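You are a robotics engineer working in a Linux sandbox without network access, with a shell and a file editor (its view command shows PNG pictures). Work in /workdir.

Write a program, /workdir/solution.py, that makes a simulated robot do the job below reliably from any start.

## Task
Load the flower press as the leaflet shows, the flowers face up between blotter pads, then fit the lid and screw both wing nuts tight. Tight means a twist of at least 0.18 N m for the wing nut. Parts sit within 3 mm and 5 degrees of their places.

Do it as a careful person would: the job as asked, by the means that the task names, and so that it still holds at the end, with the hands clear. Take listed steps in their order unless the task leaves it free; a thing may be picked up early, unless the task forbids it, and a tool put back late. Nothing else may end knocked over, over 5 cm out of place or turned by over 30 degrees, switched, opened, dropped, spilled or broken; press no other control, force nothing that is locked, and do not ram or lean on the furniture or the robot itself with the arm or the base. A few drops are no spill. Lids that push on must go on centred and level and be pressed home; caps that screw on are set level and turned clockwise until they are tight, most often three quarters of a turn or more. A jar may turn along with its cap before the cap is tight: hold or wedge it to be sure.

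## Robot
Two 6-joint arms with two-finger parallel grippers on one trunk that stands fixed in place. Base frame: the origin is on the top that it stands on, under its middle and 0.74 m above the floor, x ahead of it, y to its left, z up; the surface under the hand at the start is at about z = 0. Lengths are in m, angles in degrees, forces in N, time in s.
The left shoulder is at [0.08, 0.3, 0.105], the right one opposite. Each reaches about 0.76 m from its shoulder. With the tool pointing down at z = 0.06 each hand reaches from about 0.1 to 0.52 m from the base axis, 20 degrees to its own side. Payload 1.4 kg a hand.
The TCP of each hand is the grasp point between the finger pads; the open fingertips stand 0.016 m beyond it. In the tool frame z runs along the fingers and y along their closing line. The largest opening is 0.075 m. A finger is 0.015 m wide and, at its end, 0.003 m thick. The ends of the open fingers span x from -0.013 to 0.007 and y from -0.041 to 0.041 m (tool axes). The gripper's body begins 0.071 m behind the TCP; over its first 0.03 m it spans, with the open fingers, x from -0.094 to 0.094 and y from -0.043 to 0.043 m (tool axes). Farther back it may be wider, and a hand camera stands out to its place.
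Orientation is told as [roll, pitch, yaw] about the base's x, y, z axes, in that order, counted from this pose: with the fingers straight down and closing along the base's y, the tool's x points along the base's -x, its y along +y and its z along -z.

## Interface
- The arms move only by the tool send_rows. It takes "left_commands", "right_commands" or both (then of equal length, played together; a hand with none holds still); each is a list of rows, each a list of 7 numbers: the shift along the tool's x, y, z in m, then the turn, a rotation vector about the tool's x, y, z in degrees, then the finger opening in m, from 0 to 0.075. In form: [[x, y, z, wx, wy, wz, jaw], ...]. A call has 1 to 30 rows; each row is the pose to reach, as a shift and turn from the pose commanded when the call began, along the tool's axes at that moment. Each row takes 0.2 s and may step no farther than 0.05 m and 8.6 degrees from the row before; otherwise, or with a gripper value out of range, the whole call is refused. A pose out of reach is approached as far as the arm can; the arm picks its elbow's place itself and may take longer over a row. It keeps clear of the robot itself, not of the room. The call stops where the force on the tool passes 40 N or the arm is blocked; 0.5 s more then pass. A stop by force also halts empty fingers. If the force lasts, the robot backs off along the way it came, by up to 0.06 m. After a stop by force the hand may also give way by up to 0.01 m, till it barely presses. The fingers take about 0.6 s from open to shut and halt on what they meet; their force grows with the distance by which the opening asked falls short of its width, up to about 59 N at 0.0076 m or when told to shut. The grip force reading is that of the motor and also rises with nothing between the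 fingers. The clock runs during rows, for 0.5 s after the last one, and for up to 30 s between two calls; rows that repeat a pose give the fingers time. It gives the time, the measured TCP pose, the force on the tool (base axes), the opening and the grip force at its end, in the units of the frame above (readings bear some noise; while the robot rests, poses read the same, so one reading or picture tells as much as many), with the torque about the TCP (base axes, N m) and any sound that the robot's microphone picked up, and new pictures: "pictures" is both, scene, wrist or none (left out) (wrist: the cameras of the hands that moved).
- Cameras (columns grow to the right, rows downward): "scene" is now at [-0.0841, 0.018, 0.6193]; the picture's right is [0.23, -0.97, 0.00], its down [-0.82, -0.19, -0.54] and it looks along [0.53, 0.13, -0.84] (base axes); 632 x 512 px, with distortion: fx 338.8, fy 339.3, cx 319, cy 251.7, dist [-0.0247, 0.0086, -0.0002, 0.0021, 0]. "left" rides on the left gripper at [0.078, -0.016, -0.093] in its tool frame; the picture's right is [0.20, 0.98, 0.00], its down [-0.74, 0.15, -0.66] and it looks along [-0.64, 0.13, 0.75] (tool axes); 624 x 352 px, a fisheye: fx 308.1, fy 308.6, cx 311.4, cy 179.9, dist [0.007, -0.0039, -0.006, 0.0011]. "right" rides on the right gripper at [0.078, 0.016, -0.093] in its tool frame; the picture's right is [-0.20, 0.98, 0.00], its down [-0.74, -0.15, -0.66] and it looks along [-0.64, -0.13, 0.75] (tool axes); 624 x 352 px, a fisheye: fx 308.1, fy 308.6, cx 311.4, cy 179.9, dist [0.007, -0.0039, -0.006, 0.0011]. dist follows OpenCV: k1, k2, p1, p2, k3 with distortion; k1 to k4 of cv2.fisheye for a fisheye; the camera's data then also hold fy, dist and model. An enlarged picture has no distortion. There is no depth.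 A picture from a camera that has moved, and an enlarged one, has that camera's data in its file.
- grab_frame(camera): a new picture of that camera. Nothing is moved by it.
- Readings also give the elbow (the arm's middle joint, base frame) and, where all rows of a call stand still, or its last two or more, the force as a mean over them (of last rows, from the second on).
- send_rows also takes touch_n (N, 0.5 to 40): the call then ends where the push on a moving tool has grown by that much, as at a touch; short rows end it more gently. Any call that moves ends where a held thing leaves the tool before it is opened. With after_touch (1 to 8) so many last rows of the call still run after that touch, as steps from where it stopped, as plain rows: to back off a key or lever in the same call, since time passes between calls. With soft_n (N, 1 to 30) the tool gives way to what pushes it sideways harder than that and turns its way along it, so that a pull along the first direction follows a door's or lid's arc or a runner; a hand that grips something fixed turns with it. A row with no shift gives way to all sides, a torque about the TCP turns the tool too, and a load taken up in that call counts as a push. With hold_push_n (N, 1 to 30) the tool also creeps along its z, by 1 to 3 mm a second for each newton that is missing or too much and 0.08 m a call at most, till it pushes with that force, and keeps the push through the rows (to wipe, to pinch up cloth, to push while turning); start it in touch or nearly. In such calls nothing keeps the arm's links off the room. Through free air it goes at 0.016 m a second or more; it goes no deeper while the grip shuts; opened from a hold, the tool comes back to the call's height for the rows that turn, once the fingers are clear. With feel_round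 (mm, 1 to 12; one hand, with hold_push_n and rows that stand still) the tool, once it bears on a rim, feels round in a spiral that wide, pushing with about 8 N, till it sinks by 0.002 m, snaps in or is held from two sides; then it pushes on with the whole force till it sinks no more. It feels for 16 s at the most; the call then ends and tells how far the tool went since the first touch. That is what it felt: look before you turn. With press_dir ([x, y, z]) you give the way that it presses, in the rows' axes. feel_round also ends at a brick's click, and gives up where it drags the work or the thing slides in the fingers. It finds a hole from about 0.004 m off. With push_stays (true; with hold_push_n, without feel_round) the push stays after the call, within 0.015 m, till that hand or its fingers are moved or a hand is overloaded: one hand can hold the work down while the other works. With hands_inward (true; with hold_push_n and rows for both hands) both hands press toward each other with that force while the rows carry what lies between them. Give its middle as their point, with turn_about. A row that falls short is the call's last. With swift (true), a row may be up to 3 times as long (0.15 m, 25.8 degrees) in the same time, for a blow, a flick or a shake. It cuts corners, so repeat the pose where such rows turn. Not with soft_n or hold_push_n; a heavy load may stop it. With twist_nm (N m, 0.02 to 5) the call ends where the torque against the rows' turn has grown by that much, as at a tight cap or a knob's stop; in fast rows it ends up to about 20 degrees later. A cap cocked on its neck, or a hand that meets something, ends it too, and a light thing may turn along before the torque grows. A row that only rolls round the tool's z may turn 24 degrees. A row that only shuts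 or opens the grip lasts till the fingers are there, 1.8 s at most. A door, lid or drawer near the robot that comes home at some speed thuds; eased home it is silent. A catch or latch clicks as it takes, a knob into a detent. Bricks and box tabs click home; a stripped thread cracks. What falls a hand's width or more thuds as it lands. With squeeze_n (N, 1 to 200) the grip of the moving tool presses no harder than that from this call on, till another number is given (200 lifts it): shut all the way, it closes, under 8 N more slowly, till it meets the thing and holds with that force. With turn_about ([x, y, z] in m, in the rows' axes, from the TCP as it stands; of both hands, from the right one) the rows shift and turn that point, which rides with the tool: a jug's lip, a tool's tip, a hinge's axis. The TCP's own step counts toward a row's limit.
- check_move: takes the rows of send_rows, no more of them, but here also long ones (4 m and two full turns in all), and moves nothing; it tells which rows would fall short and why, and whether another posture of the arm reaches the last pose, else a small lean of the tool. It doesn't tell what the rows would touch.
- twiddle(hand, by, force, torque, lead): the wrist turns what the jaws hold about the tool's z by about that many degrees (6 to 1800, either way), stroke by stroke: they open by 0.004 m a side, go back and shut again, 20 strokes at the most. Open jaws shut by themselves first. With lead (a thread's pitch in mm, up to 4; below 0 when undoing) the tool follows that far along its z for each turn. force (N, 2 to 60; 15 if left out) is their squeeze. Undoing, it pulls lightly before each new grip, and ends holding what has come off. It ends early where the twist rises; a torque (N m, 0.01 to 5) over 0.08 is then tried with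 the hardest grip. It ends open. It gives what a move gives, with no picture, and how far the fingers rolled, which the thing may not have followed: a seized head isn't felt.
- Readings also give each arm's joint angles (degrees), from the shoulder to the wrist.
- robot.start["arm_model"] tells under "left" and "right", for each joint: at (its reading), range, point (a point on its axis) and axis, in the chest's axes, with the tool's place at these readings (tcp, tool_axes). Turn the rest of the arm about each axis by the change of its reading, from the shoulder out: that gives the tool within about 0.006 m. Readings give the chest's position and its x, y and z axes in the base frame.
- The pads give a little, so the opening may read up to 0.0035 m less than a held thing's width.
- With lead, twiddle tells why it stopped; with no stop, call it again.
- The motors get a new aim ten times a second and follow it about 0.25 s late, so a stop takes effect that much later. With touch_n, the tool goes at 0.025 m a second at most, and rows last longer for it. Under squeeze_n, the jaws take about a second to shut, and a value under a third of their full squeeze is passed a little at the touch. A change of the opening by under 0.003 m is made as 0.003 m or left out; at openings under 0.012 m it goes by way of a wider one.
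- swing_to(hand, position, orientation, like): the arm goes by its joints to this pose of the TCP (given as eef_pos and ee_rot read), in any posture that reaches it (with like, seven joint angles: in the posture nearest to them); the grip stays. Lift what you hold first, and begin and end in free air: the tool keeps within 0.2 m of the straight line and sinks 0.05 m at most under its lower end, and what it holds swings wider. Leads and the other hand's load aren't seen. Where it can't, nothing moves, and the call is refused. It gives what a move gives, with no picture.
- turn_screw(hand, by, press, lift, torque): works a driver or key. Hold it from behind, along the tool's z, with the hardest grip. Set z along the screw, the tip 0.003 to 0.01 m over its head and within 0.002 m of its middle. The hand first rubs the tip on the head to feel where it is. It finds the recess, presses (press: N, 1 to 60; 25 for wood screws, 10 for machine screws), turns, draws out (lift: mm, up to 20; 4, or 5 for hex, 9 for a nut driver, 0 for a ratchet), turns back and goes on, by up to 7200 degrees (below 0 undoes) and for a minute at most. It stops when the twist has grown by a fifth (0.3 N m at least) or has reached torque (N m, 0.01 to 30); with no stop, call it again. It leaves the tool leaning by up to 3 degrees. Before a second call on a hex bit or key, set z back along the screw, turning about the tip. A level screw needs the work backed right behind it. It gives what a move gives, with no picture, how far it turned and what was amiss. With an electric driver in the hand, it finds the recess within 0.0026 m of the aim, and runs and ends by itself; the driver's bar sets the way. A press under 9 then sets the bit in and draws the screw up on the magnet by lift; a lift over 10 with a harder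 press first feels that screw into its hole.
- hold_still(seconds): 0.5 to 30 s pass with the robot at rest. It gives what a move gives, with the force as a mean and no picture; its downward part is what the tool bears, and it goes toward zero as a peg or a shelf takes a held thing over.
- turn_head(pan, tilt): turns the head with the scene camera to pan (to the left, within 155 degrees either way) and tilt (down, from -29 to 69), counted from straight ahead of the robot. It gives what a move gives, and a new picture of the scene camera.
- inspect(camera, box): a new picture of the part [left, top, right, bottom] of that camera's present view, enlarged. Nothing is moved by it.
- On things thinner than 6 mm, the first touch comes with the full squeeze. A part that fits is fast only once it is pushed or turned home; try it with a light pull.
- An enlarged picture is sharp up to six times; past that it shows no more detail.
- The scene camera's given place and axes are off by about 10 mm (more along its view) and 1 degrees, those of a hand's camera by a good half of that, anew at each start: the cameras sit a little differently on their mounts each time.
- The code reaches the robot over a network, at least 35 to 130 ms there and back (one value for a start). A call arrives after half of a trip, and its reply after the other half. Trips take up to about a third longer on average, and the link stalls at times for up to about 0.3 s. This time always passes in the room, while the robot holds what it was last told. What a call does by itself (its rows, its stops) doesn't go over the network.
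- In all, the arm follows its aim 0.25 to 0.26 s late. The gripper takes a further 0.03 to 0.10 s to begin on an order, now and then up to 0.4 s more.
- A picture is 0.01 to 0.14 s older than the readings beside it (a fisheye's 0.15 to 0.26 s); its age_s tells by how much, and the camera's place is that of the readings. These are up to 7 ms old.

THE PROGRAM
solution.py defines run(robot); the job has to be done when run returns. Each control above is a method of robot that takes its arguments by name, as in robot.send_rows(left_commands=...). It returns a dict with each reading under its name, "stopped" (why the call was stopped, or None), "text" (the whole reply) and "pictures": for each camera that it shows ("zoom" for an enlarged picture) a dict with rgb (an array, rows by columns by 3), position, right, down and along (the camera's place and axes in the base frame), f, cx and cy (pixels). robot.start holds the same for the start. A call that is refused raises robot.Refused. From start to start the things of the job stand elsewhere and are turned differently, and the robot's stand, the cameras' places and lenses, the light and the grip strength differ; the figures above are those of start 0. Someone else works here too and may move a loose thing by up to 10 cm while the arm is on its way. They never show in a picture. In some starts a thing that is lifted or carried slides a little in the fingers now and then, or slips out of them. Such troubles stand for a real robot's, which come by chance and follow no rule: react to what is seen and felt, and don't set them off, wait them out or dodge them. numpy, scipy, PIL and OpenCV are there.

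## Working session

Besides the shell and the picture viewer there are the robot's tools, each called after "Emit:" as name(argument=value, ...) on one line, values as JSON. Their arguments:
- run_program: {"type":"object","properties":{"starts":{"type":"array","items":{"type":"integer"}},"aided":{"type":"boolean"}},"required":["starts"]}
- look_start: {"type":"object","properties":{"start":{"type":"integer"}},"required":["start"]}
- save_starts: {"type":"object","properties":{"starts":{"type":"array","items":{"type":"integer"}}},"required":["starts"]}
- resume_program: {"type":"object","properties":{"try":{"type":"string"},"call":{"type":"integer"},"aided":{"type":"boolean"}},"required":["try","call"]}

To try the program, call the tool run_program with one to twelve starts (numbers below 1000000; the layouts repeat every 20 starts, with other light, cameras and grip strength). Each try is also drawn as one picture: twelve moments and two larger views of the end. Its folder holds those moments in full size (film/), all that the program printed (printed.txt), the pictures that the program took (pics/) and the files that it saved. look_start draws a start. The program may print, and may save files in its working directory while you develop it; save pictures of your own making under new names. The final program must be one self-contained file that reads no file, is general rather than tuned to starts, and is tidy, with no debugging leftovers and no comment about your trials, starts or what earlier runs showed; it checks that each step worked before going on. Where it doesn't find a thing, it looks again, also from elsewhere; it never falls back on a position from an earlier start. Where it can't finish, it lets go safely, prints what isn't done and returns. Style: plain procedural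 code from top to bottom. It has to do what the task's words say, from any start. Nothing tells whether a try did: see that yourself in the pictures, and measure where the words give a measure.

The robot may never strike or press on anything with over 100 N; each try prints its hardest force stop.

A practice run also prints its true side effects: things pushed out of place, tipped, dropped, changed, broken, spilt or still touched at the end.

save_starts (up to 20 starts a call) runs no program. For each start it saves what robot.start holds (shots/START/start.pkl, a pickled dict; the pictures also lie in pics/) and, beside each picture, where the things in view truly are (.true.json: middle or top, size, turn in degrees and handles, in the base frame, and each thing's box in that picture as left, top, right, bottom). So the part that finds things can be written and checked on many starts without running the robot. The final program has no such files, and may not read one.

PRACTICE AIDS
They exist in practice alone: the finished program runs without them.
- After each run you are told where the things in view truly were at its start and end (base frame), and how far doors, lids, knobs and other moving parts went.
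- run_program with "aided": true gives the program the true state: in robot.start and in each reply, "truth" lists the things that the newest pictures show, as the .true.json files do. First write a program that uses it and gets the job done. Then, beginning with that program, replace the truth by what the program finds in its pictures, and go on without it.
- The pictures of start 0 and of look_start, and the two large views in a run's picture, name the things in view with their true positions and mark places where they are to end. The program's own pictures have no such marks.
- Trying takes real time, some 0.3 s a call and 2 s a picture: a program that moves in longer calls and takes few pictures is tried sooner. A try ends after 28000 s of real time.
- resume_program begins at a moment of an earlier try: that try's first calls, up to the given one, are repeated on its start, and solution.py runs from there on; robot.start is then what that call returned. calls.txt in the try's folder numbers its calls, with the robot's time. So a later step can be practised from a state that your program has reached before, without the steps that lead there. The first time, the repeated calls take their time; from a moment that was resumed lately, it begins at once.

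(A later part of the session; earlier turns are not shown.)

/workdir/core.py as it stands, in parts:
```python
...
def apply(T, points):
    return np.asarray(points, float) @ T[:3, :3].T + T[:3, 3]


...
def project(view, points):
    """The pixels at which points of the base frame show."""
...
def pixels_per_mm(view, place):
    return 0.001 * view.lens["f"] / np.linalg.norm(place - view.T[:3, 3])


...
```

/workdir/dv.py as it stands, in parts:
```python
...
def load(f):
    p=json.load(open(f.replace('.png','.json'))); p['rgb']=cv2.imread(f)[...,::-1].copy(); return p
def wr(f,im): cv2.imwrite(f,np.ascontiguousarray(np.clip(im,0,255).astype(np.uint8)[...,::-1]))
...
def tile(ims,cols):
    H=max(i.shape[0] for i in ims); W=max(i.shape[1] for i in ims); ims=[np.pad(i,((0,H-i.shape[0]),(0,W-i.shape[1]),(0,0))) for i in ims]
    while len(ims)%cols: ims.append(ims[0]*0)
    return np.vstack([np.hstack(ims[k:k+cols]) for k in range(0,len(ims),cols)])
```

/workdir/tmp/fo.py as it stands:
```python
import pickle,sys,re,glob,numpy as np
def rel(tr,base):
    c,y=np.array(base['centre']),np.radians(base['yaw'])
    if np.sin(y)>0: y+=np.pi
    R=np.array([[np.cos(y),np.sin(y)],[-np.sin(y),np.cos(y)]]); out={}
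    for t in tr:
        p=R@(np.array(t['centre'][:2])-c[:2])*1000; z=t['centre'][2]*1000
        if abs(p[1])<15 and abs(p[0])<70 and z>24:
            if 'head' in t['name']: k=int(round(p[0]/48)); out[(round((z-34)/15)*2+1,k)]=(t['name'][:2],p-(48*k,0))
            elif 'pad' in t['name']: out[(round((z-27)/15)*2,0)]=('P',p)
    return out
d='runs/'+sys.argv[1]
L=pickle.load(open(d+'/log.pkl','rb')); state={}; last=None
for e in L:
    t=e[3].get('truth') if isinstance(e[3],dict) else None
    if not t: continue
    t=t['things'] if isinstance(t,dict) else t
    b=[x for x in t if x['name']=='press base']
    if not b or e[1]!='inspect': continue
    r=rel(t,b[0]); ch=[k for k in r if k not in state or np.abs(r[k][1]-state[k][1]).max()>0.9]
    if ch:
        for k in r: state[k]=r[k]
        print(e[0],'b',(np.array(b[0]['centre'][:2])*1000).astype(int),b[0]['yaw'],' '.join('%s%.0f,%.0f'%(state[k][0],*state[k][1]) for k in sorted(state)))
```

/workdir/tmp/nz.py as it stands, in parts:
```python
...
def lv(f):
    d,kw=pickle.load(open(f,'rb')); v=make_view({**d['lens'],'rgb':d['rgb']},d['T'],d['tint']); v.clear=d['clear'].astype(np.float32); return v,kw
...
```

```bash
cd /workdir; cat tmp/rv.py; python3 tmp/rv.py runs/040_start44 91 158 199 221 2>&1 | tail -3; cat tmp/fo6.py; cat mkdev.sh
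```

```text
import sys; sys.path.insert(0,"/workdir")
from devrun import *
run=sys.argv[1]; ims=[]
for c in sys.argv[2:]:
    g=sorted(glob.glob('runs/%s/views/%04d_*.pkl'%(run,int(c))))[0]
    v,kw=getview(g); im=canvas(v,mask=False); s=400/max(im.shape[:2]); im=cv2.resize(im,None,fx=s,fy=s,interpolation=cv2.INTER_AREA)
    im=np.clip(im*1.25,0,255).astype(np.uint8); cv2.putText(im,c,(5,20),0,.6,(255,255,255),2); ims.append(im)
wr('tmp/a.png',tile(ims,4))
    g=sorted(glob.glob('runs/%s/views/%04d_*.pkl'%(run,int(c))))[0]
      ~~~~~~~~~~~~~~~~~~~~~~~~~~~~~~~~~~~~~~~~~~~~~~~~~~~~~~~~~~^^^
IndexError: list index out of range
import pickle,sys,glob,numpy as np
exec(open('tmp/fo.py').read().split("d='runs/'")[0])
d='runs/'+sys.argv[1]; a,b_=int(sys.argv[2]),int(sys.argv[3])
L=pickle.load(open(d+'/log.pkl','rb')); last=None
for e in L:
    if not a<=e[0]<=b_: continue
    t=e[3].get('truth') if isinstance(e[3],dict) else None
    if not t: continue
    t=t['things'] if isinstance(t,dict) else t
    b=[x for x in t if x['name']=='press base']
    if not b: continue
    r=rel(t,b[0]); lid=[x for x in t if 'lid' in x['name']]; nuts=[x for x in t if 'nut' in x['name']]
    s='b%s %s lid %s %s t%s | '%((np.array(b[0]['centre'][:2])*1000).round().astype(int),b[0]['yaw'],lid and (np.array(lid[0]['centre'])*1000).round().astype(int),lid and lid[0]['yaw'],lid and lid[0].get('tilt'))+' '.join('%s%.0f,%.0f'%(r[k][0][0],*r[k][1]) for k in sorted(r) if k[0]%2)+' | '+' '.join('%d/%d'%(n['centre'][2]*1000,n['yaw']) for n in nuts)
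    if s!=last: print(e[0],e[1][:4],s)
    last=s
#!/bin/sh
./build.sh && cat core.py tmp/epilogue.py > solution.py && python3 -c "import ast;ast.parse(open('solution.py').read())" && python3 lint.py
```

```bash
cd /workdir; python3 tmp/rv.py 040_start44 89 91 158 199 221 236 177 219 2>&1 | tail -3
```

```text
(no output)
```

View /workdir/tmp/a.png

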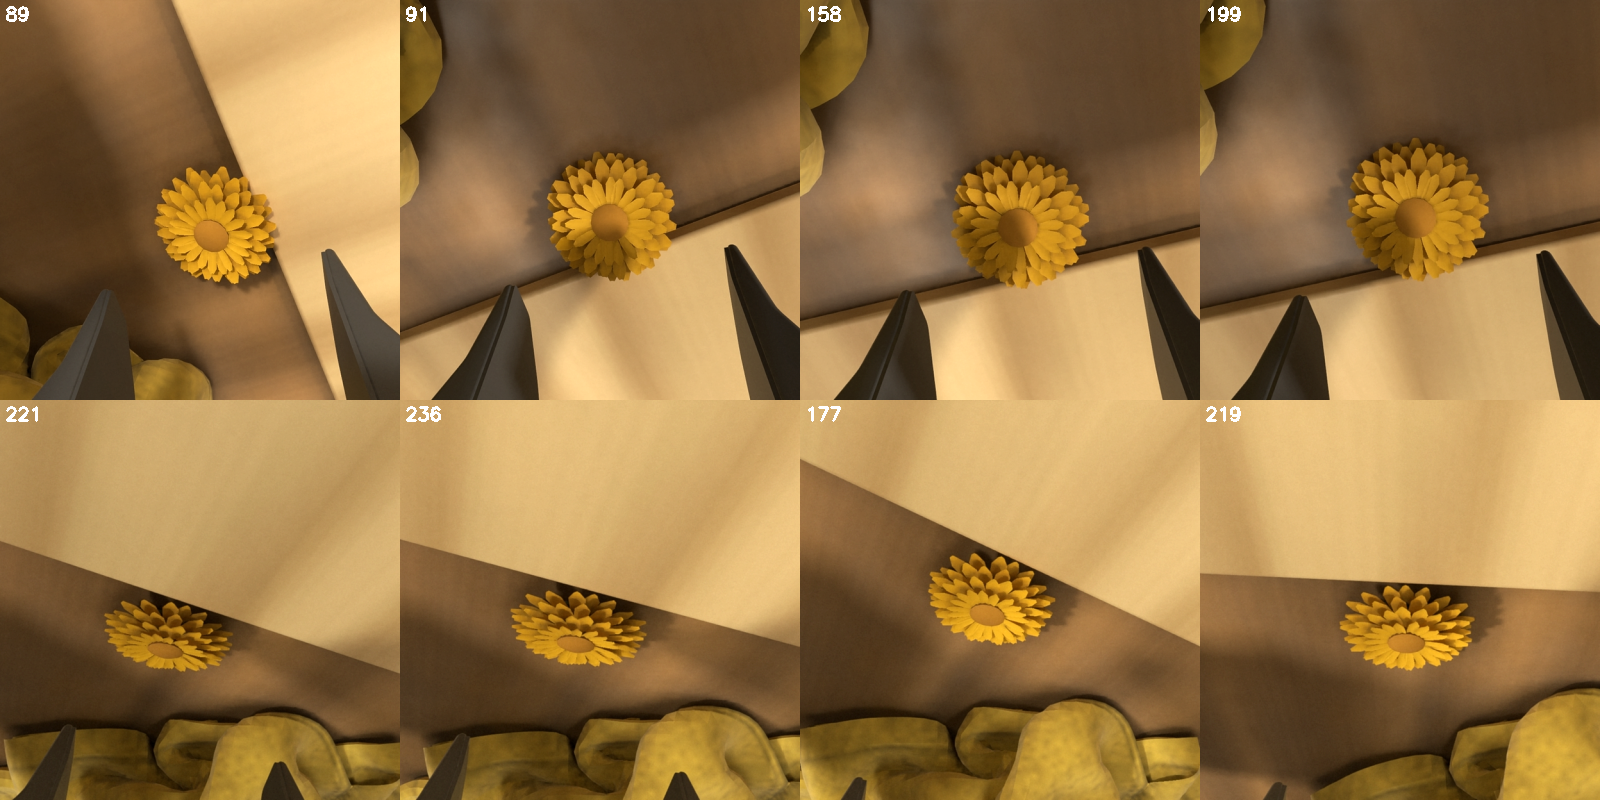

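```bash
cd /workdir; cat > tmp/q1.py <<'E'
import pickle,sys,numpy as np,glob
for d in sorted(glob.glob('runs/040_start*')):
    L=pickle.load(open(d+'/log.pkl','rb')); last={}
    for e in L:
        t=e[3].get('truth') if isinstance(e[3],dict) else None
        if not t: continue
        t=t['things'] if isinstance(t,dict) else t
        for x in t:
            if 'flower' in x['name'] and x['centre'][2]<0.0118:
                s=str({k:v for k,v in x.items() if k in('centre','tilt','yaw','size')})
                if last.get(x['name'])!=s: print(d,e[0],x['name'],s)
                last[x['name']]=s
E
python3 tmp/q1.py | head -40; grep -h "see .* tilt \(9\|1[0-9]\|2[0-9]\)$" runs/03[5-9]_*/dbg.txt runs/040_*/dbg.txt | awk '{print $(NF-2), $NF}' | sort -k2 -n | awk '{printf "%s/%s ", $1,$2}'
```

```text
4.32]/11 4.42]/11 3.95]/12 6.36]/12 9.57]/12 4.17]/13 6.52]/13 8.24]/13 8.53]/13 2.71]/14 5.58]/14 2.44]/15 7.29]/15 7.62]/15 8.03]/15 4.56]/16 8.73]/16 ]/16 4.76]/17 5.94]/17 6.15]/17 6.35]/17 7.25]/17 7.68]/17 7.79]/17 8.31]/17 3.15]/18 3.97]/18 5.06]/18 6.31]/18 6.35]/18 6.99]/18 7.15]/18 7.49]/18 7.98]/18 ]/18 ]/18 11.14]/19 4.52]/19 5.03]/19 5.67]/19 5.68]/19 5.78]/19 5.99]/19 6.27]/19 6.56]/19 6.58]/19 6.76]/19 6.85]/19 7.13]/19 7.36]/19 7.46]/19 7.81]/19 9.01]/19 9.38]/19 ]/19 11.44]/20 4.24]/20 4.82]/20 5.61]/20 5.74]/20 5.86]/20 6.01]/20 6.14]/20 6.26]/20 6.37]/20 6.45]/20 6.53]/20 6.59]/20 6.61]/20 6.63]/20 6.66]/20 6.77]/20 6.84]/20 7.06]/20 7.29]/20 7.41]/20 7.52]/20 8.12]/20 8.97]/20 ]/20 10.16]/21 4.08]/21 6.14]/21 6.19]/21 6.21]/21 6.66]/21 6.75]/21 6.86]/21 6.89]/21 7.34]/21 7.49]/21 7.71]/21 7.73]/21 7.96]/21 8.16]/21 8.17]/21 8.36]/21 8.52]/21 8.62]/21 5.82]/22 6.46]/22 6.62]/22 7.61]/22 7.67]/22 8.01]/22 8.56]/22 ]/22 10.02]/23 5.85]/23 7.56]/23 8.35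]/23 8.47]/23 8.61]/23 9.02]/23 9.36]/23 9.68]/23 20.21]/24 7.86]/24 8.81]/24 ]/24 ]/24 7.56]/25 7.99]/25 8.63]/25 8.99]/25 10.13]/26 12.14]/26 12.62]/26 8.06]/26 8.57]/26 9.33]/26 9.38]/26 9.76]/26 ]/26 ]/26 ]/26 10.54]/27 8.21]/27 8.89]/27 9.08]/27 9.67]/27 9.24]/28 ]/28 10.04]/29 9.47]/29 
```

```bash
cd /workdir; cat > tmp/q1.py <<'E'
import pickle,sys,numpy as np,glob
d='runs/040_start44'
L=pickle.load(open(d+'/log.pkl','rb')); last={}
for e in L:
    t=e[3].get('truth') if isinstance(e[3],dict) else None
    if not t: continue
    t=t['things'] if isinstance(t,dict) else t
    for x in t:
        if 'centre' in x and x['centre'][1]<-0.2 and x['centre'][0]<0.3 and e[0]<260:
            s=str({k:v for k,v in x.items() if k not in('box',)})
            if last.get(x['name'])!=s: print(d,e[0],s[:250])
            last[x['name']]=s
E
python3 tmp/q1.py | head -40
```

```text
runs/040_start44 1 {'name': 'yellow chrysanthemum head', 'centre': [0.222, -0.244, 0.008], 'size': [0.038, 0.038, 0.009], 'yaw': 94.0, 'tilt': 17, 'foot_top_z': [-0.003, 0.019]}
runs/040_start44 94 {'name': 'yellow chrysanthemum head', 'centre': [0.221, -0.245, 0.008], 'size': [0.038, 0.038, 0.009], 'yaw': 93.0, 'tilt': 16, 'foot_top_z': [-0.003, 0.018]}
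runs/040_start44 95 {'name': 'yellow chrysanthemum head', 'centre': [0.221, -0.246, 0.008], 'size': [0.038, 0.038, 0.009], 'yaw': 92.0, 'tilt': 15, 'foot_top_z': [-0.002, 0.018]}
runs/040_start44 96 {'name': 'yellow chrysanthemum head', 'centre': [0.222, -0.247, 0.007], 'size': [0.038, 0.038, 0.009], 'yaw': 92.0, 'tilt': 14, 'foot_top_z': [-0.002, 0.017]}
runs/040_start44 119 {'name': 'yellow chrysanthemum head', 'centre': [0.222, -0.247, 0.007], 'size': [0.038, 0.038, 0.009], 'yaw': 92.0, 'tilt': 14, 'foot_top_z': [-0.002, 0.016]}
runs/040_start44 128 {'name': 'yellow chrysanthemum head', 'centre': [0.222, -0.248, 0.007], 'size': [0.038, 0.038, 0.009], 'yaw': 92.0, 'tilt': 13, 'foot_top_z': [-0.002, 0.016]}
runs/040_start44 135 {'name': 'yellow chrysanthemum head', 'centre': [0.222, -0.248, 0.007], 'size': [0.038, 0.038, 0.009], 'yaw': 91.0, 'tilt': 13, 'foot_top_z': [-0.002, 0.016]}
runs/040_start44 203 {'name': 'yellow chrysanthemum head', 'centre': [0.222, -0.248, 0.007], 'size': [0.038, 0.038, 0.009], 'yaw': 90.0, 'tilt': 13, 'foot_top_z': [-0.002, 0.016]}
runs/040_start44 240 {'name': 'yellow chrysanthemum head', 'centre': [0.221, -0.249, 0.006], 'size': [0.038, 0.038, 0.009], 'yaw': 91.0, 'tilt': 9, 'foot_top_z': [-0.002, 0.014]}
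runs/040_start44 241 {'name': 'yellow chrysanthemum head', 'centre': [0.221, -0.249, 0.005], 'size': [0.038, 0.038, 0.009], 'yaw': 92.0, 'tilt': 0, 'foot_top_z': [0.0, 0.009]}
```

```bash
cd /workdir; cat tmp/st.py; python3 tmp/st.py 040 1.8 | cut -c1-170 | head -150
```

```text
# per-stroke table: flower movement against the rest of the stack
import pickle,sys,glob,re,numpy as np
def world(t):
    t=t['things'] if isinstance(t,dict) else t
    b=[x for x in t if x['name']=='press base']
    if not b: return None
    c,y=np.array(b[0]['centre']),np.radians(b[0]['yaw'])
    if np.sin(y)>0: y+=np.pi
    R=np.array([[np.cos(y),np.sin(y)],[-np.sin(y),np.cos(y)]]); out={}
    for q in t:
        p=R@(np.array(q['centre'][:2])-c[:2])*1000; z=q['centre'][2]*1000
        if 'head' in q['name'] and abs(p[1])<25 and abs(p[0])<75 and z>24: out[(round((z-34)/15),int(round(p[0]/48)))]=(p,q['yaw']-np.degrees(y))
    return out
def resid(a,b):
    ks=[k for k in a if k in b]
    if len(ks)<7: return {}
    D=np.array([b[k][0]-a[k][0] for k in ks]); X=np.array([k[1] for k in ks],float)
    w=np.ones(len(ks))
    for _ in range(8):
        mx=np.average(D[:,0],weights=w); A=np.c_[np.ones(len(ks)),X]; co=np.linalg.lstsq(A*np.sqrt(w)[:,None],D[:,1]*np.sqrt(w),rcond=None)[0]
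        r=D-np.c_[np.full(len(ks),mx),A@co]; w=1/np.maximum(np.linalg.norm(r,axis=1),0.5)
    dy=np.array([(b[k][1]-a[k][1]+180)%360-180 for k in ks]); dy-=np.median(dy)
    return {k:(r[i],dy[i]) for i,k in enumerate(ks)}
def strokes(d):
    L={e[0]:e for e in pickle.load(open(d+'/log.pkl','rb'))}
    W={n:world(e[3]['truth']) for n,e in L.items() if isinstance(e[3],dict) and e[3].get('truth')}
    W={n:w for n,w in W.items() if w and len(w)>=8}
    rows=[]; side=0; slope=None; g=None; top=None
    ck=sorted(glob.glob(d+'/ck_lid*.pkl'))
    if not ck: return rows
    top=pickle.load(open(ck[0],'rb'))[1]['top']*1000
    for l in open(d+'/dbg.txt'):
        m=re.match(r'\[(\d+) (\d+)s\] (.*)',l)
        if not m: continue
        n,t,s=int(m.group(1)),int(m.group(2)),m.group(3)
        if s.startswith('SCREW'): side=int(s.split()[1])
        elif s.startswith('lid ') and 'slope' in s:
            slope=float(s.split()[-1])
            if rows and rows[-1]['after'] is None: rows[-1]['after']=slope
        elif s.startswith('width'): g=(n,t)
        elif s.startswith('turned') and side and g:
            f=s.replace('[',' ').replace(']',' ').split()
            a=max([k for k in W if k<g[0]],default=None); b=min([k for k in W if k>n+1],default=None)
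            close=any(len(L[k][2].get('left_commands',[]))==2 and 'twist_nm' not in L[k][2] for k in range(g[0]+1,n) if k in L and k==g[0]+1)
            rows.append(dict(n=n,side=side,z=float(f[4]),top=top,tip=float(f[-1]),free=f[1],before=slope,after=None,t=t-g[1],close=close,r=resid(W[a],W[b]) if a and b else {}))
            g=(n+2,t)
    return rows
if __name__=='__main__':
  for d in sorted(glob.glob('runs/%s*'%sys.argv[1])):
    R=strokes(d)
    if not R: continue
    print(d,'top %.1f'%R[0]['top'])
    for r in R:
        big=' '.join('%d,%+d:(%.0f %.0f|%.0f)'%(*k,*v[0],v[1]) for k,v in r['r'].items() if np.linalg.norm(v[0])>1.5 or abs(v[1])>3)
        if r['z']<r['top']+float(sys.argv[2]) or big: print(' ',r['n'],'%+d'%r['side'],'z%.1f'%(r['z']-r['top']),'tip%.1f'%(r['tip']-r['top']),'B' if r['close'] else '-',r['free'][0],'%ds'%r['t'],r['before'],'>',r['after'],big)
runs/040_start40 top 86.7
  659 -1 z1.6 tip3.4 - T 38s -0.03 > 0.18 
  670 +1 z1.5 tip3.6 - T 37s 0.18 > 0.43 
  683 -1 z1.1 tip3.6 B T 48s 0.43 > 0.41 
  698 +1 z1.0 tip3.2 B T 46s 0.41 > 0.27 
  711 -1 z0.6 tip2.2 B T 51s 0.27 > 0.18 
  726 +1 z0.5 tip3.1 B T 57s 0.18 > 0.19 
  741 -1 z0.1 tip2.0 B T 59s 0.19 > 0.54 
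  756 +1 z0.0 tip1.9 B T 52s 0.54 > -0.12 
  771 -1 z-0.4 tip2.1 B T 56s -0.12 > 0.44 
  788 +1 z-0.5 tip1.1 B T 57s 0.44 > -0.04 
  800 -1 z-0.9 tip2.2 B F 29s -0.04 > 0.07 
  816 +1 z-1.0 tip2.2 B F 23s 0.07 > None 
runs/040_start41 top 86.8
  612 -1 z1.6 tip3.7 - T 42s -0.65 > -0.93 
  625 +1 z1.4 tip5.2 - T 43s -0.93 > -0.83 
  638 -1 z1.1 tip2.9 B T 59s -0.83 > -0.82 
  651 -1 z0.6 tip2.8 B T 54s -0.82 > -0.79 
  668 -1 z0.1 tip2.1 B T 78s -0.79 > 0.21 2,+1:(-5 -0|1)
  683 +1 z0.9 tip2.5 B T 48s 0.21 > 0.45 
  696 +1 z0.4 tip3.3 B T 52s 0.45 > 0.13 
  708 -1 z-0.4 tip2.7 B F 18s 0.13 > None 
  732 -1 z-0.6 tip2.0 B T 54s 0.13 > 0.69 
  747 +1 z-0.1 tip3.4 B T 60s 0.69 > 0.13 
  762 -1 z-1.0 tip0.9 B T 57s 0.13 > 0.38 
  775 +1 z-0.6 tip1.9 B T 67s 0.38 > -0.14 
  787 -1 z-1.5 tip0.6 B F 21s -0.14 > 0.04 
  806 +1 z-1.1 tip1.2 B F 14s 0.04 > None 
runs/040_start42 top 86.2
  642 +1 z1.4 tip4.3 - T 41s -0.34 > -0.13 
  653 -1 z1.4 tip4.2 - T 35s -0.13 > -0.24 
  666 +1 z0.9 tip3.5 B T 52s -0.24 > -0.36 
  679 -1 z0.9 tip3.8 B T 66s -0.36 > 0.53 
  694 +1 z0.4 tip1.8 B T 51s 0.53 > 0.04 
  706 -1 z0.4 tip4.3 B F 19s 0.04 > None 
  732 -1 z0.2 tip2.9 B T 53s 0.04 > 0.4 
  745 +1 z-0.1 tip3.3 B T 51s 0.4 > -0.14 
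  758 -1 z-0.2 tip2.7 B T 47s -0.14 > -0.01 
  774 +1 z-0.6 tip2.3 B F 18s -0.01 > 0.32 
  791 -1 z-0.7 tip1.1 B F 17s 0.32 > None 
runs/040_start43 top 86.3
  647 +1 z1.7 tip4.5 - T 32s -0.13 > -0.07 
  658 -1 z1.4 tip3.8 - T 29s -0.07 > -0.01 
  671 +1 z1.2 tip5.3 - T 36s -0.01 > 0.24 
  684 -1 z0.9 tip3.9 B T 45s 0.24 > -0.11 
  697 +1 z0.7 tip4.1 B T 45s -0.11 > -0.45 
  712 -1 z0.5 tip2.1 B T 48s -0.45 > -0.14 
  725 +1 z0.2 tip3.2 B T 46s -0.14 > -0.87 
  739 -1 z0.0 tip3.5 B F 16s -0.87 > None 
  764 -1 z-0.2 tip3.0 B F 51s -0.87 > -0.2 
  781 +1 z-0.3 tip1.9 B T 52s -0.2 > -0.33 
  793 +1 z-0.8 tip2.3 B F 20s -0.33 > None 
runs/040_start45 top 86.8
  696 +1 z1.7 tip4.7 - T 46s -0.37 > -0.04 
  709 -1 z1.4 tip3.0 - T 40s -0.04 > -0.34 
  726 +1 z1.2 tip3.3 - T 42s -0.34 > -0.06 
  741 -1 z0.9 tip3.1 B T 64s -0.06 > -0.4 
  756 +1 z0.7 tip2.3 B T 63s -0.4 > -0.25 
  771 -1 z0.4 tip2.6 B T 65s -0.25 > -0.06 
  786 +1 z0.2 tip2.7 B T 53s -0.06 > -0.46 
  801 -1 z-0.1 tip2.6 B T 66s -0.46 > 0.55 
  820 +1 z-0.3 tip3.7 B T 54s 0.55 > -0.23 
  835 -1 z-0.6 tip1.2 B T 57s -0.23 > 0.08 
  848 +1 z-0.8 tip1.5 B T 58s 0.08 > -0.23 
  863 -1 z-1.1 tip1.5 B T 62s -0.23 > -0.11 
  877 +1 z-1.3 tip2.2 B F 19s -0.11 > 0.1 
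  896 -1 z-1.6 tip0.4 B F 18s 0.1 > None 
runs/040_start46 top 86.4
  707 +1 z1.6 tip4.3 - T 31s -0.8 > -0.56 
  718 -1 z1.4 tip3.9 - T 39s -0.56 > -0.71 
  731 +1 z1.1 tip2.9 B T 73s -0.71 > -0.66 2,+0:(3 0|0) 2,+1:(3 0|0)
  744 -1 z0.9 tip2.9 B T 68s -0.66 > 0.95 
  757 +1 z0.6 tip3.8 B T 53s 0.95 > 0.38 
  770 +1 z0.1 tip2.6 B T 49s 0.38 > -0.23 
  783 -1 z0.4 tip2.0 B T 50s -0.23 > 0.21 
  796 +1 z-0.4 tip1.8 B T 63s 0.21 > -0.14 
  809 -1 z-0.1 tip1.0 B T 58s -0.14 > 0.09 
  823 +1 z-0.9 tip2.5 B F 20s 0.09 > -0.22 
  842 -1 z-0.6 tip1.0 B F 27s -0.22 > None 
runs/040_start47 top 86.2
  690 +1 z1.6 tip3.9 - T 40s -0.82 > -0.7 
  701 -1 z1.3 tip4.4 - T 41s -0.7 > -0.58 
  716 +1 z1.1 tip2.8 B T 55s -0.58 > -0.67 
  731 -1 z0.8 tip2.6 B T 65s -0.67 > -0.76 
  746 +1 z0.6 tip2.9 B T 64s -0.76 > -0.54 
  759 -1 z0.3 tip2.5 B T 67s -0.54 > 0.74 
  774 +1 z0.1 tip2.5 B T 57s 0.74 > 0.15 2,+1:(-0 2|-1)
  787 -1 z-0.2 tip2.7 B T 63s 0.15 > 0.38 
  800 +1 z-0.4 tip1.5 B T 56s 0.38 > 0.03 
  813 -1 z-0.7 tip2.0 B T 58s 0.03 > 0.4 
  830 +1 z-0.9 tip1.7 B T 61s 0.4 > -0.15 
  842 -1 z-1.2 tip0.6 B F 20s -0.15 > -0.24 
  858 +1 z-1.4 tip2.3 B F 20s -0.24 > None 
runs/040_start48 top 87.2
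  735 +1 z1.7 tip4.0 - T 36s 0.73 > 0.88 
  748 -1 z1.6 tip3.8 - T 34s 0.88 > 0.65 
  763 +1 z1.2 tip5.1 - T 37s 0.65 > 0.73 
  777 -1 z1.1 tip4.6 B F 12s 0.73 > None 
  801 -1 z0.9 tip3.1 B T 58s 0.73 > 0.57 
  816 +1 z0.7 tip3.3 B T 48s 0.57 > 1.03 
  829 -1 z0.5 tip2.6 B T 44s 1.03 > 0.71 
  841 +1 z0.2 tip3.5 B F 24s 0.71 > None 
  866 +1 z-0.0 tip2.8 B T 54s 0.71 > -0.4 
  879 -1 z-0.0 tip3.2 B T 47s -0.4 > -0.07 
  892 -1 z-0.5 tip2.1 B T 47s -0.07 > 0.62 
  909 +1 z-0.4 tip1.0 B T 54s 0.62 > -0.04 
  924 -1 z-1.0 tip1.3 B T 53s -0.04 > 0.63 
  938 +1 z-0.9 tip2.4 B F 16s 0.63 > 0.7 
  957 -1 z-1.5 tip0.6 B F 16s 0.7 > None 
runs/040_start49 top 87.0
  610 +1 z1.8 tip3.8 - T 46s 0.45 > 0.34 
  621 -1 z1.8 tip4.3 - T 37s 0.34 > 0.41 
  634 +1 z1.3 tip5.1 - T 45s 0.41 > 0.52 
  647 -1 z1.3 tip3.8 - T 42s 0.52 > 0.65 
  662 +1 z0.8 tip2.7 B T 57s 0.65 > 0.63 
  674 -1 z0.8 tip3.7 B F 20s 0.63 > None 
  698 -1 z0.6 tip3.7 B T 56s 0.63 > 0.39 
  711 +1 z0.3 tip3.3 B T 63s 0.39 > 0.4 
  726 -1 z0.2 tip2.2 B T 75s 0.4 > 0.5 
  741 +1 z-0.2 tip2.1 B T 74s 0.5 > 0.45 
  756 -1 z-0.3 tip3.0 B T 66s 0.45 > 1.04 
  769 +1 z-0.7 tip2.5 B T 63s 1.04 > 0.26 
  782 -1 z-0.8 tip2.7 B T 57s 0.26 > 0.73 
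  796 +1 z-1.2 tip2.5 B F 29s 0.73 > 0.6 
  829 -1 z-1.3 tip1.3 B F 19s 0.6 > None 
  852 -1 z-1.5 tip1.5 B T 40s 0.6 > 0.83 
  864 +1 z-1.5 tip0.5 B F 41s 0.83 > 0.67 
  883 -1 z-1.8 tip0.7 B F 21s 0.67 > None 
runs/040_start50 top 86.1
  647 -1 z1.8 tip4.4 - T 40s -2.14 > -1.7 
  660 -1 z1.3 tip3.9 - T 38s -1.7 > -1.06 2,-1:(-1 -2|-1)
  673 +1 z1.7 tip3.8 - F 13s -1.06 > None 2,-1:(1 -5|0)
  681 +1 z1.6 tip2.6 B T 58s -1.06 > -1.52 0,+1:(-2 -1|0)
  694 -1 z0.8 tip3.1 B T 65s -1.52 > -1.08 0,+1:(-2 -1|0)
  708 +1 z1.2 tip2.8 B F 19s -1.08 > -0.99 
  725 -1 z0.3 tip2.9 B F 23s -0.99 > None 
runs/040_start51 top 87.2
  606 +1 z1.7 tip4.1 - T 41s -0.03 > -0.2 
  619 -1 z1.4 tip4.5 - T 43s -0.2 > -0.32 
  630 +1 z1.2 tip4.4 - T 51s -0.32 > -0.3 
  644 -1 z0.9 tip3.5 B F 11s -0.3 > None 
  668 -1 z0.8 tip4.2 B T 64s -0.3 > -0.38 
  681 +1 z0.7 tip3.9 B T 59s -0.38 > -0.3 
  694 -1 z0.3 tip2.8 B T 64s -0.3 > -0.06 
  707 +1 z0.2 tip1.9 B T 67s -0.06 > -0.4 
  720 -1 z-0.2 tip2.5 B T 72s -0.4 > 0.71 
  735 +1 z-0.3 tip2.5 B T 50s 0.71 > 0.09 
  748 -1 z-0.7 tip1.6 B T 56s 0.09 > 0.65 
  761 +1 z-0.8 tip2.1 B T 59s 0.65 > -0.26 
  776 -1 z-1.2 tip0.3 B T 66s -0.26 > 0.12 
```

```bash
cd /workdir; cat tmp/nz.py; cat src/45_small.py
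```

```text
import sys; sys.path.insert(0,'/workdir'); sys.path.insert(0,'/workdir/tmp')
from dv import *
import re, st
def lv(f):
    d,kw=pickle.load(open(f,'rb')); v=make_view({**d['lens'],'rgb':d['rgb']},d['T'],d['tint']); v.clear=d['clear'].astype(np.float32); return v,kw
def one(d):
    ck=sorted(glob.glob(d+'/ck_lid*.pkl'))
    if not ck: return None
    J=pickle.load(open(ck[0],'rb'))[1]; out=[]
    for f in sorted(glob.glob(d+'/views/*_nut.pkl')):
        v,kw=lv(f); T0,T=kw['T0'],kw['T']
        if not(0.08<T0[2,3]<0.1) or tilt(T0)>1e-6: continue
        side=int(np.sign(apply(inverse(J['press']),T[:3,3])[0]))
        fit=fit_nut(v,T,(0.004,0.004,0.003,0.3*DEG,0.3*DEG,15*DEG))
        cam=v.T[:3,3]-T[:3,3]; az=np.arctan2(-cam[1],-cam[0])
        out.append((int(f.split('/')[-1][:4]),side,T0[2,3]*1000,(T[2,3]-T0[2,3])*1000,(fit.T[2,3]-T0[2,3])*1000,fit.cover,fit.snug,cam[2]*1000,az/DEG,wrap(heading(fit.T)-az,np.pi)/DEG))
    R=st.strokes(d)
    return d,np.array(out),[{k:r[k] for k in r if k!='r'} for r in R]
if __name__=='__main__':
    from multiprocessing import Pool
    ds=[d for a in sys.argv[1:] for d in sorted(glob.glob('runs/%s*'%a))]
    res=[r for r in Pool(2).map(one,ds,1) if r]
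    pickle.dump(res,open('tmp/nz.pkl','wb'))
# ---------------------------------------------------------------- flowers and nuts in pictures

def ring(radius, z, count=48):
    angle = np.arange(count) * 2 * np.pi / count
    return np.c_[radius * np.cos(angle), radius * np.sin(angle), np.full(count, z)]


def flower_cloud(rings=FLOWER_RINGS):
    """A flower's petals, or its upturned back, as a convex cloud of points from the middle of its underside."""
    return np.vstack([ring(radius, z) for radius, z in rings])


def nut_parts():
    """A nut's hub and wings as convex clouds of points, from the middle of its underside."""
    corners = np.array(WING)
    outline = np.vstack([np.linspace(a, b, 4, endpoint=False) for a, b in zip(corners, np.roll(corners, -1, 0))])
    wings = [np.array([(side * x, y, z) for x, z in outline for y in (-WING_HALF, WING_HALF)]) for side in (-1, 1)]
    return [np.vstack([ring(HUB_R, 0), ring(HUB_R, HUB_H)])] + wings


def signed_distance(mask):
    """Pixels from the mask's edge, below zero inside."""
    mask = mask.astype(np.uint8)
    inside, outside = (cv2.distanceTransform(m, cv2.DIST_L2, cv2.DIST_MASK_PRECISE) for m in (mask, 1 - mask))
    return cv2.GaussianBlur(np.where(mask, 0.5 - inside, outside - 0.5).astype(np.float32), (0, 0), 1)


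def grown(mask, pixels):
    """The mask grown by a round margin; shrunk if that is below zero."""
    if pixels < 0:
        return ~grown(~mask, -pixels)
    return cv2.distanceTransform((~mask).astype(np.uint8), cv2.DIST_L2, cv2.DIST_MASK_PRECISE) <= pixels


def pixels_per_mm(view, place):
    return 0.001 * view.lens["f"] / np.linalg.norm(place - view.T[:3, 3])


def covered(view, parts, T):
    """The pixels that a shape covers."""
    mask = np.zeros(view.clear.shape, np.uint8)
    for part in parts:
        hull = cv2.convexHull((project(view, apply(T, part)) * 16).astype(np.int32))
        cv2.fillConvexPoly(mask, hull, 1, shift=4)
    return mask > 0


def silhouette(view, parts, T):
    """The points of a shape that lie on its outline and are in plain view."""
    pixels = [project(view, apply(T, part)) for part in parts]
    hulls = [cv2.convexHull(p.astype(np.float32)) for p in pixels]
    points, pixels = np.vstack(parts), np.vstack(pixels)
    depth = np.max([[cv2.pointPolygonTest(hull, (float(u), float(v)), True) for u, v in pixels] for hull in hulls], 0)
    return points[(depth < 0.05) & (sample(view.clear, pixels[:, None])[:, 0] > 0.99)]


def fit_outline(view, mask, parts, T, spread, anchor=None):
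    """Fits a shape's pose to a mask; an anchor is a point of the shape and the pixel where it shows."""
    per_mm = pixels_per_mm(view, T[:3, 3])
    distance, spread, x = signed_distance(mask) / per_mm, np.asarray(spread, float), np.zeros(6)

    def beyond(x, points):
        pixels = project(view, apply(nudged(T, x * spread), points))
        return map_coordinates(distance, pixels.T[::-1], order=1, mode="nearest")

    def misses(x, points, scale):
        miss = beyond(x, points) / scale
        extra = [] if anchor is None else (project(view, apply(nudged(T, x * spread), anchor[0])) - anchor[1]) / per_mm
        return np.r_[0.7 * miss / (1 + miss ** 2) ** 0.4, 4 * np.array(extra), x]

    for scale in (2.0, 1.0, 0.5, 0.35):
        points = silhouette(view, parts, nudged(T, x * spread))
        if len(points) < 10:
            return Bag(T=T, cover=0.0, snug=0.0)
        x = least_squares(misses, x, args=(points, scale), method="lm", xtol=1e-3).x
    shape = covered(view, parts, nudged(T, x * spread)) & (view.clear > 0)
    return Bag(T=nudged(T, x * spread), cover=(shape & mask).sum() / max(1, shape.sum()),
               snug=np.mean(np.abs(beyond(x, points)) < 0.8))


def patch_near(view, kind, place, radius, low, high):
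    """The patch of a colour that lies in an upright cylinder, without threads and specks."""
    region = covered(view, [np.vstack([ring(radius, low), ring(radius, high)])], pose(p=place))
    mask = (likeness(view, kind) > 0.5) & region & (view.clear > 0)
    if kind in LAYERS:
        mask |= (likeness(view, "green") > 0.5) & region & (view.clear > 0)
    thread = 0.35 * pixels_per_mm(view, place)
    mask = grown(grown(mask, -thread), thread) & mask
    count, labels = cv2.connectedComponents(mask.astype(np.uint8))
    core = covered(view, [ring(0.55 * radius, (low + high) / 2)], pose(p=place))
    inner = np.bincount(labels[core & mask], minlength=count)
    return (inner > 0.1 * inner.max())[labels]


def filled(mask):
    """The mask without its holes."""
    contours = cv2.findContours(mask.astype(np.uint8), cv2.RETR_EXTERNAL, cv2.CHAIN_APPROX_SIMPLE)[0]
    return cv2.drawContours(np.zeros(mask.shape, np.uint8), contours, -1, 1, -1) > 0


def find_heart(view, colour, T, squash, mask):
    """The pixel at the middle of a flower's heart, a smooth disc of another hue; None if it does not show."""
    per_mm, middle = pixels_per_mm(view, T[:3, 3]), project(view, apply(T, HEART_Z * UP))
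    half = int(9 * per_mm)
    light = np.log(cv2.GaussianBlur(view.light, (0, 0), max(0.8, 0.2 * per_mm)))
    rough = np.minimum(np.hypot(*np.gradient(light)) * per_mm, 0.3)
    hue = view.red - 0.3 * view.yellow if colour == "yellow" else 0.3 * view.yellow

    def disc(scale):
        kernel = np.zeros((2 * half + 1,) * 2, np.uint8)
        outline = project(view, apply(T, ring(scale * HEART_R, HEART_Z) @ squash)) - middle + half
        return cv2.fillConvexPoly(kernel, (16 * outline).astype(np.int32), 1, shift=4).astype(np.float32)

    def mean(image, kernel):
        return cv2.filter2D(image * view.clear, -1, kernel) / (cv2.filter2D(view.clear, -1, kernel) + 1)

    inner, rim, outer = disc(0.8), disc(1.2) - disc(0.9), disc(1.5) - disc(1.05)
    score = mean(rough, rim) - 2 * mean(rough, inner) + mean(hue, disc(1.0)) - mean(hue, outer)
    score *= covered(view, [ring(0.011, HEART_Z)], T) & grown(mask, -4 * per_mm)
    shown = cv2.filter2D(view.clear, -1, disc(1.0) / disc(1.0).sum())
    row, column = np.unravel_index((score * (shown > 0.3)).argmax(), score.shape)
    return np.array([column, row], float) if score[row, column] > 0.07 and shown[row, column] > 0.85 else None


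def fit_flower(view, colour, T, spread, squash=np.eye(3)):
    """Fits a flower by the tips of its petals and by its heart, or by its green back if it lies face down."""
    per_mm = pixels_per_mm(view, T[:3, 3])
    mask = patch_near(view, colour, T[:3, 3], FLOWER_R + 0.008, -0.004, 0.009)
    if mask.sum() < 150 * per_mm ** 2:
        return Bag(T=T, cover=0.0, snug=0.0, face_down=False, anchored=False)
    back = filled(grown(grown(mask & (likeness(view, "green") > 0.5), -per_mm), per_mm))
    if back.sum() > 100 * per_mm ** 2:
        middle = ground_point(view, np.argwhere(back).mean(0)[::-1], T[2, 3] + FLOWER_H) - FLOWER_H * UP
        fit = fit_outline(view, back, [flower_cloud(BACK_RINGS) @ squash], pose(T[:3, :3], middle), spread)
        return Bag(**vars(fit), face_down=True, anchored=False)
    mask = filled(grown(grown(mask, 8 * per_mm), -8 * per_mm))
    heart = find_heart(view, colour, T, squash, mask)
    anchor = None if heart is None else (HEART_Z * UP, heart)
    fit = fit_outline(view, mask, [flower_cloud() @ squash], T, spread, anchor)
    return Bag(**vars(fit), face_down=False, anchored=heart is not None)


def guess_nut(view, mask, floors, tilts):
    """The pose, on one of these floors and with one of these tilts, in which a nut best fills the mask."""
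    parts, pixel, guesses = nut_parts(), np.argwhere(mask).mean(0)[::-1], []
    for tipped in tilts:
        for yaw in np.arange(0, 360 if tipped else 180, 10) * DEG:
            R = spin(yaw * UP) @ spin([tipped, 0, 0])
            middle, lowest = R @ (0.007 * UP), (np.vstack(parts) @ R.T)[:, 2].min()
            guesses += [pose(R, ground_point(view, pixel, z - lowest + middle[2]) - middle) for z in floors]
    return min(guesses, key=lambda T: (covered(view, parts, T) & (view.clear > 0) ^ mask).sum())


def fit_nut(view, T, spread, floors=None, tilts=(0,)):
    """Fits a wing nut near a pose. With floors given, only its rough place is taken as known."""
    mask = filled(patch_near(view, "brass", T[:3, 3], 0.026, -0.008, 0.02))
    if floors and mask.any():
        T = guess_nut(view, mask, floors, tilts)
    return fit_outline(view, mask, nut_parts(), T, spread)


def ground_point(view, pixel, z):
    """The point at this height that shows at a pixel of an enlarged picture."""
    lens = view.lens
    ray = view.T[:3, :3] @ ((pixel[0] - lens["cx"]) / lens["f"], (pixel[1] - lens["cy"]) / lens["f"], 1)
    return view.T[:3, 3] + ray * (z - view.T[2, 3]) / ray[2]


def spots(view, kind, centre, half, z, radius, least):
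    """Places where a round patch of a colour and size stands out, the plainest first."""
    cell = 0.002
    grid = ground_grid(centre, half[0] + 0.04, half[1] + 0.04, z, cell)
    pixels = project(view, grid)
    image = likeness(view, kind)
    if kind in LAYERS:
        image = np.maximum(image, filled(image > 0.5).astype(np.float32))
    evidence = sample(image * view.clear, pixels)
    if kind == "brass":
        evidence[grown(cv2.blur(evidence, (31, 31)) > 0.7, 22)] = 0
    reach_ = np.linalg.norm(ground_grid((0, 0), 0.036, 0.036, 0, cell), axis=-1)
    inside, around = reach_ < radius, (reach_ > radius + 0.005) & (reach_ < radius + 0.012)
    score = cv2.filter2D(evidence, -1, (inside / inside.sum() - 1.2 * around / around.sum()).astype(np.float32))
    score[(np.abs(grid[..., :2] - centre[:2]) > half).any(-1)] = 0
    places = []
    while score.max() > least:
        at = np.unravel_index(score.argmax(), score.shape)
        places.append(Bag(p=grid[at], score=float(score[at])))
        score[np.linalg.norm(grid - grid[at], axis=-1) < 0.03] = 0
    return places
```

```bash
cd /workdir; ls runs/040_start46/views | tail -60 | tr '\n' ' '; cat > tmp/rv2.py <<'E'
import sys; sys.path.insert(0,"/workdir"); sys.path.insert(0,'/workdir/tmp')
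from dv import *
from nz import lv
run=sys.argv[1]; ims=[]
fs=[f for f in sorted(glob.glob('runs/%s/views/*_nut.pkl'%run)) if int(sys.argv[2])<=int(f.split('/')[-1][:4])<=int(sys.argv[3])][:12]
for f in fs:
    d,kw=pickle.load(open(f,'rb')); v,_=lv(f); im=d['rgb'].copy(); c=project(v,apply(kw['T'],(0,0,0.008))); r=int(22*pixels_per_mm(v,kw['T'][:3,3]))
    M=np.array([[200/r,0,200-200/r*c[0]],[0,200/r,200-200/r*c[1]]]); im=cv2.warpAffine(im,M,(400,400),flags=cv2.INTER_CUBIC)
    cv2.putText(im,f.split('/')[-1][:4]+' %.1f'%(kw['T0'][2,3]*1000),(5,20),0,.6,(255,255,255),2); ims.append(im)
wr('tmp/a.png',tile(ims,4))
E
python3 tmp/rv2.py 040_start46 700 800
```

```text
0584_138_nut.pkl 0607_139_nut.pkl 0613_140_nut.pkl 0619_141_nut.pkl 0625_142_nut.pkl 0631_143_nut.pkl 0637_144_press.pkl 0639_145_nut.pkl 0642_146_nut.pkl 0648_147_press.pkl 0650_148_nut.pkl 0653_149_nut.pkl 0655_150_nut.pkl 0661_151_press.pkl 0663_152_nut.pkl 0666_153_nut.pkl 0672_154_press.pkl 0674_155_nut.pkl 0677_156_nut.pkl 0679_157_nut.pkl 0685_158_press.pkl 0687_159_nut.pkl 0690_160_nut.pkl 0696_161_press.pkl 0698_162_nut.pkl 0701_163_nut.pkl 0703_164_nut.pkl 0705_165_nut.pkl 0711_166_press.pkl 0713_167_nut.pkl 0716_168_nut.pkl 0722_169_press.pkl 0724_170_nut.pkl 0727_171_nut.pkl 0735_172_press.pkl 0737_173_nut.pkl 0740_174_nut.pkl 0748_175_press.pkl 0750_176_nut.pkl 0753_177_nut.pkl 0761_178_press.pkl 0763_179_nut.pkl 0766_180_nut.pkl 0774_181_press.pkl 0776_182_nut.pkl 0779_183_nut.pkl 0787_184_press.pkl 0789_185_nut.pkl 0792_186_nut.pkl 0800_187_press.pkl 0802_188_nut.pkl 0805_189_nut.pkl 0813_190_press.pkl 0815_191_nut.pkl 0818_192_nut.pkl 0820_193_nut.pkl 0834_194_press.pkl 0836_195_nut.pkl 0839_196_nut.pkl 0851_197_press.pkl 
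```

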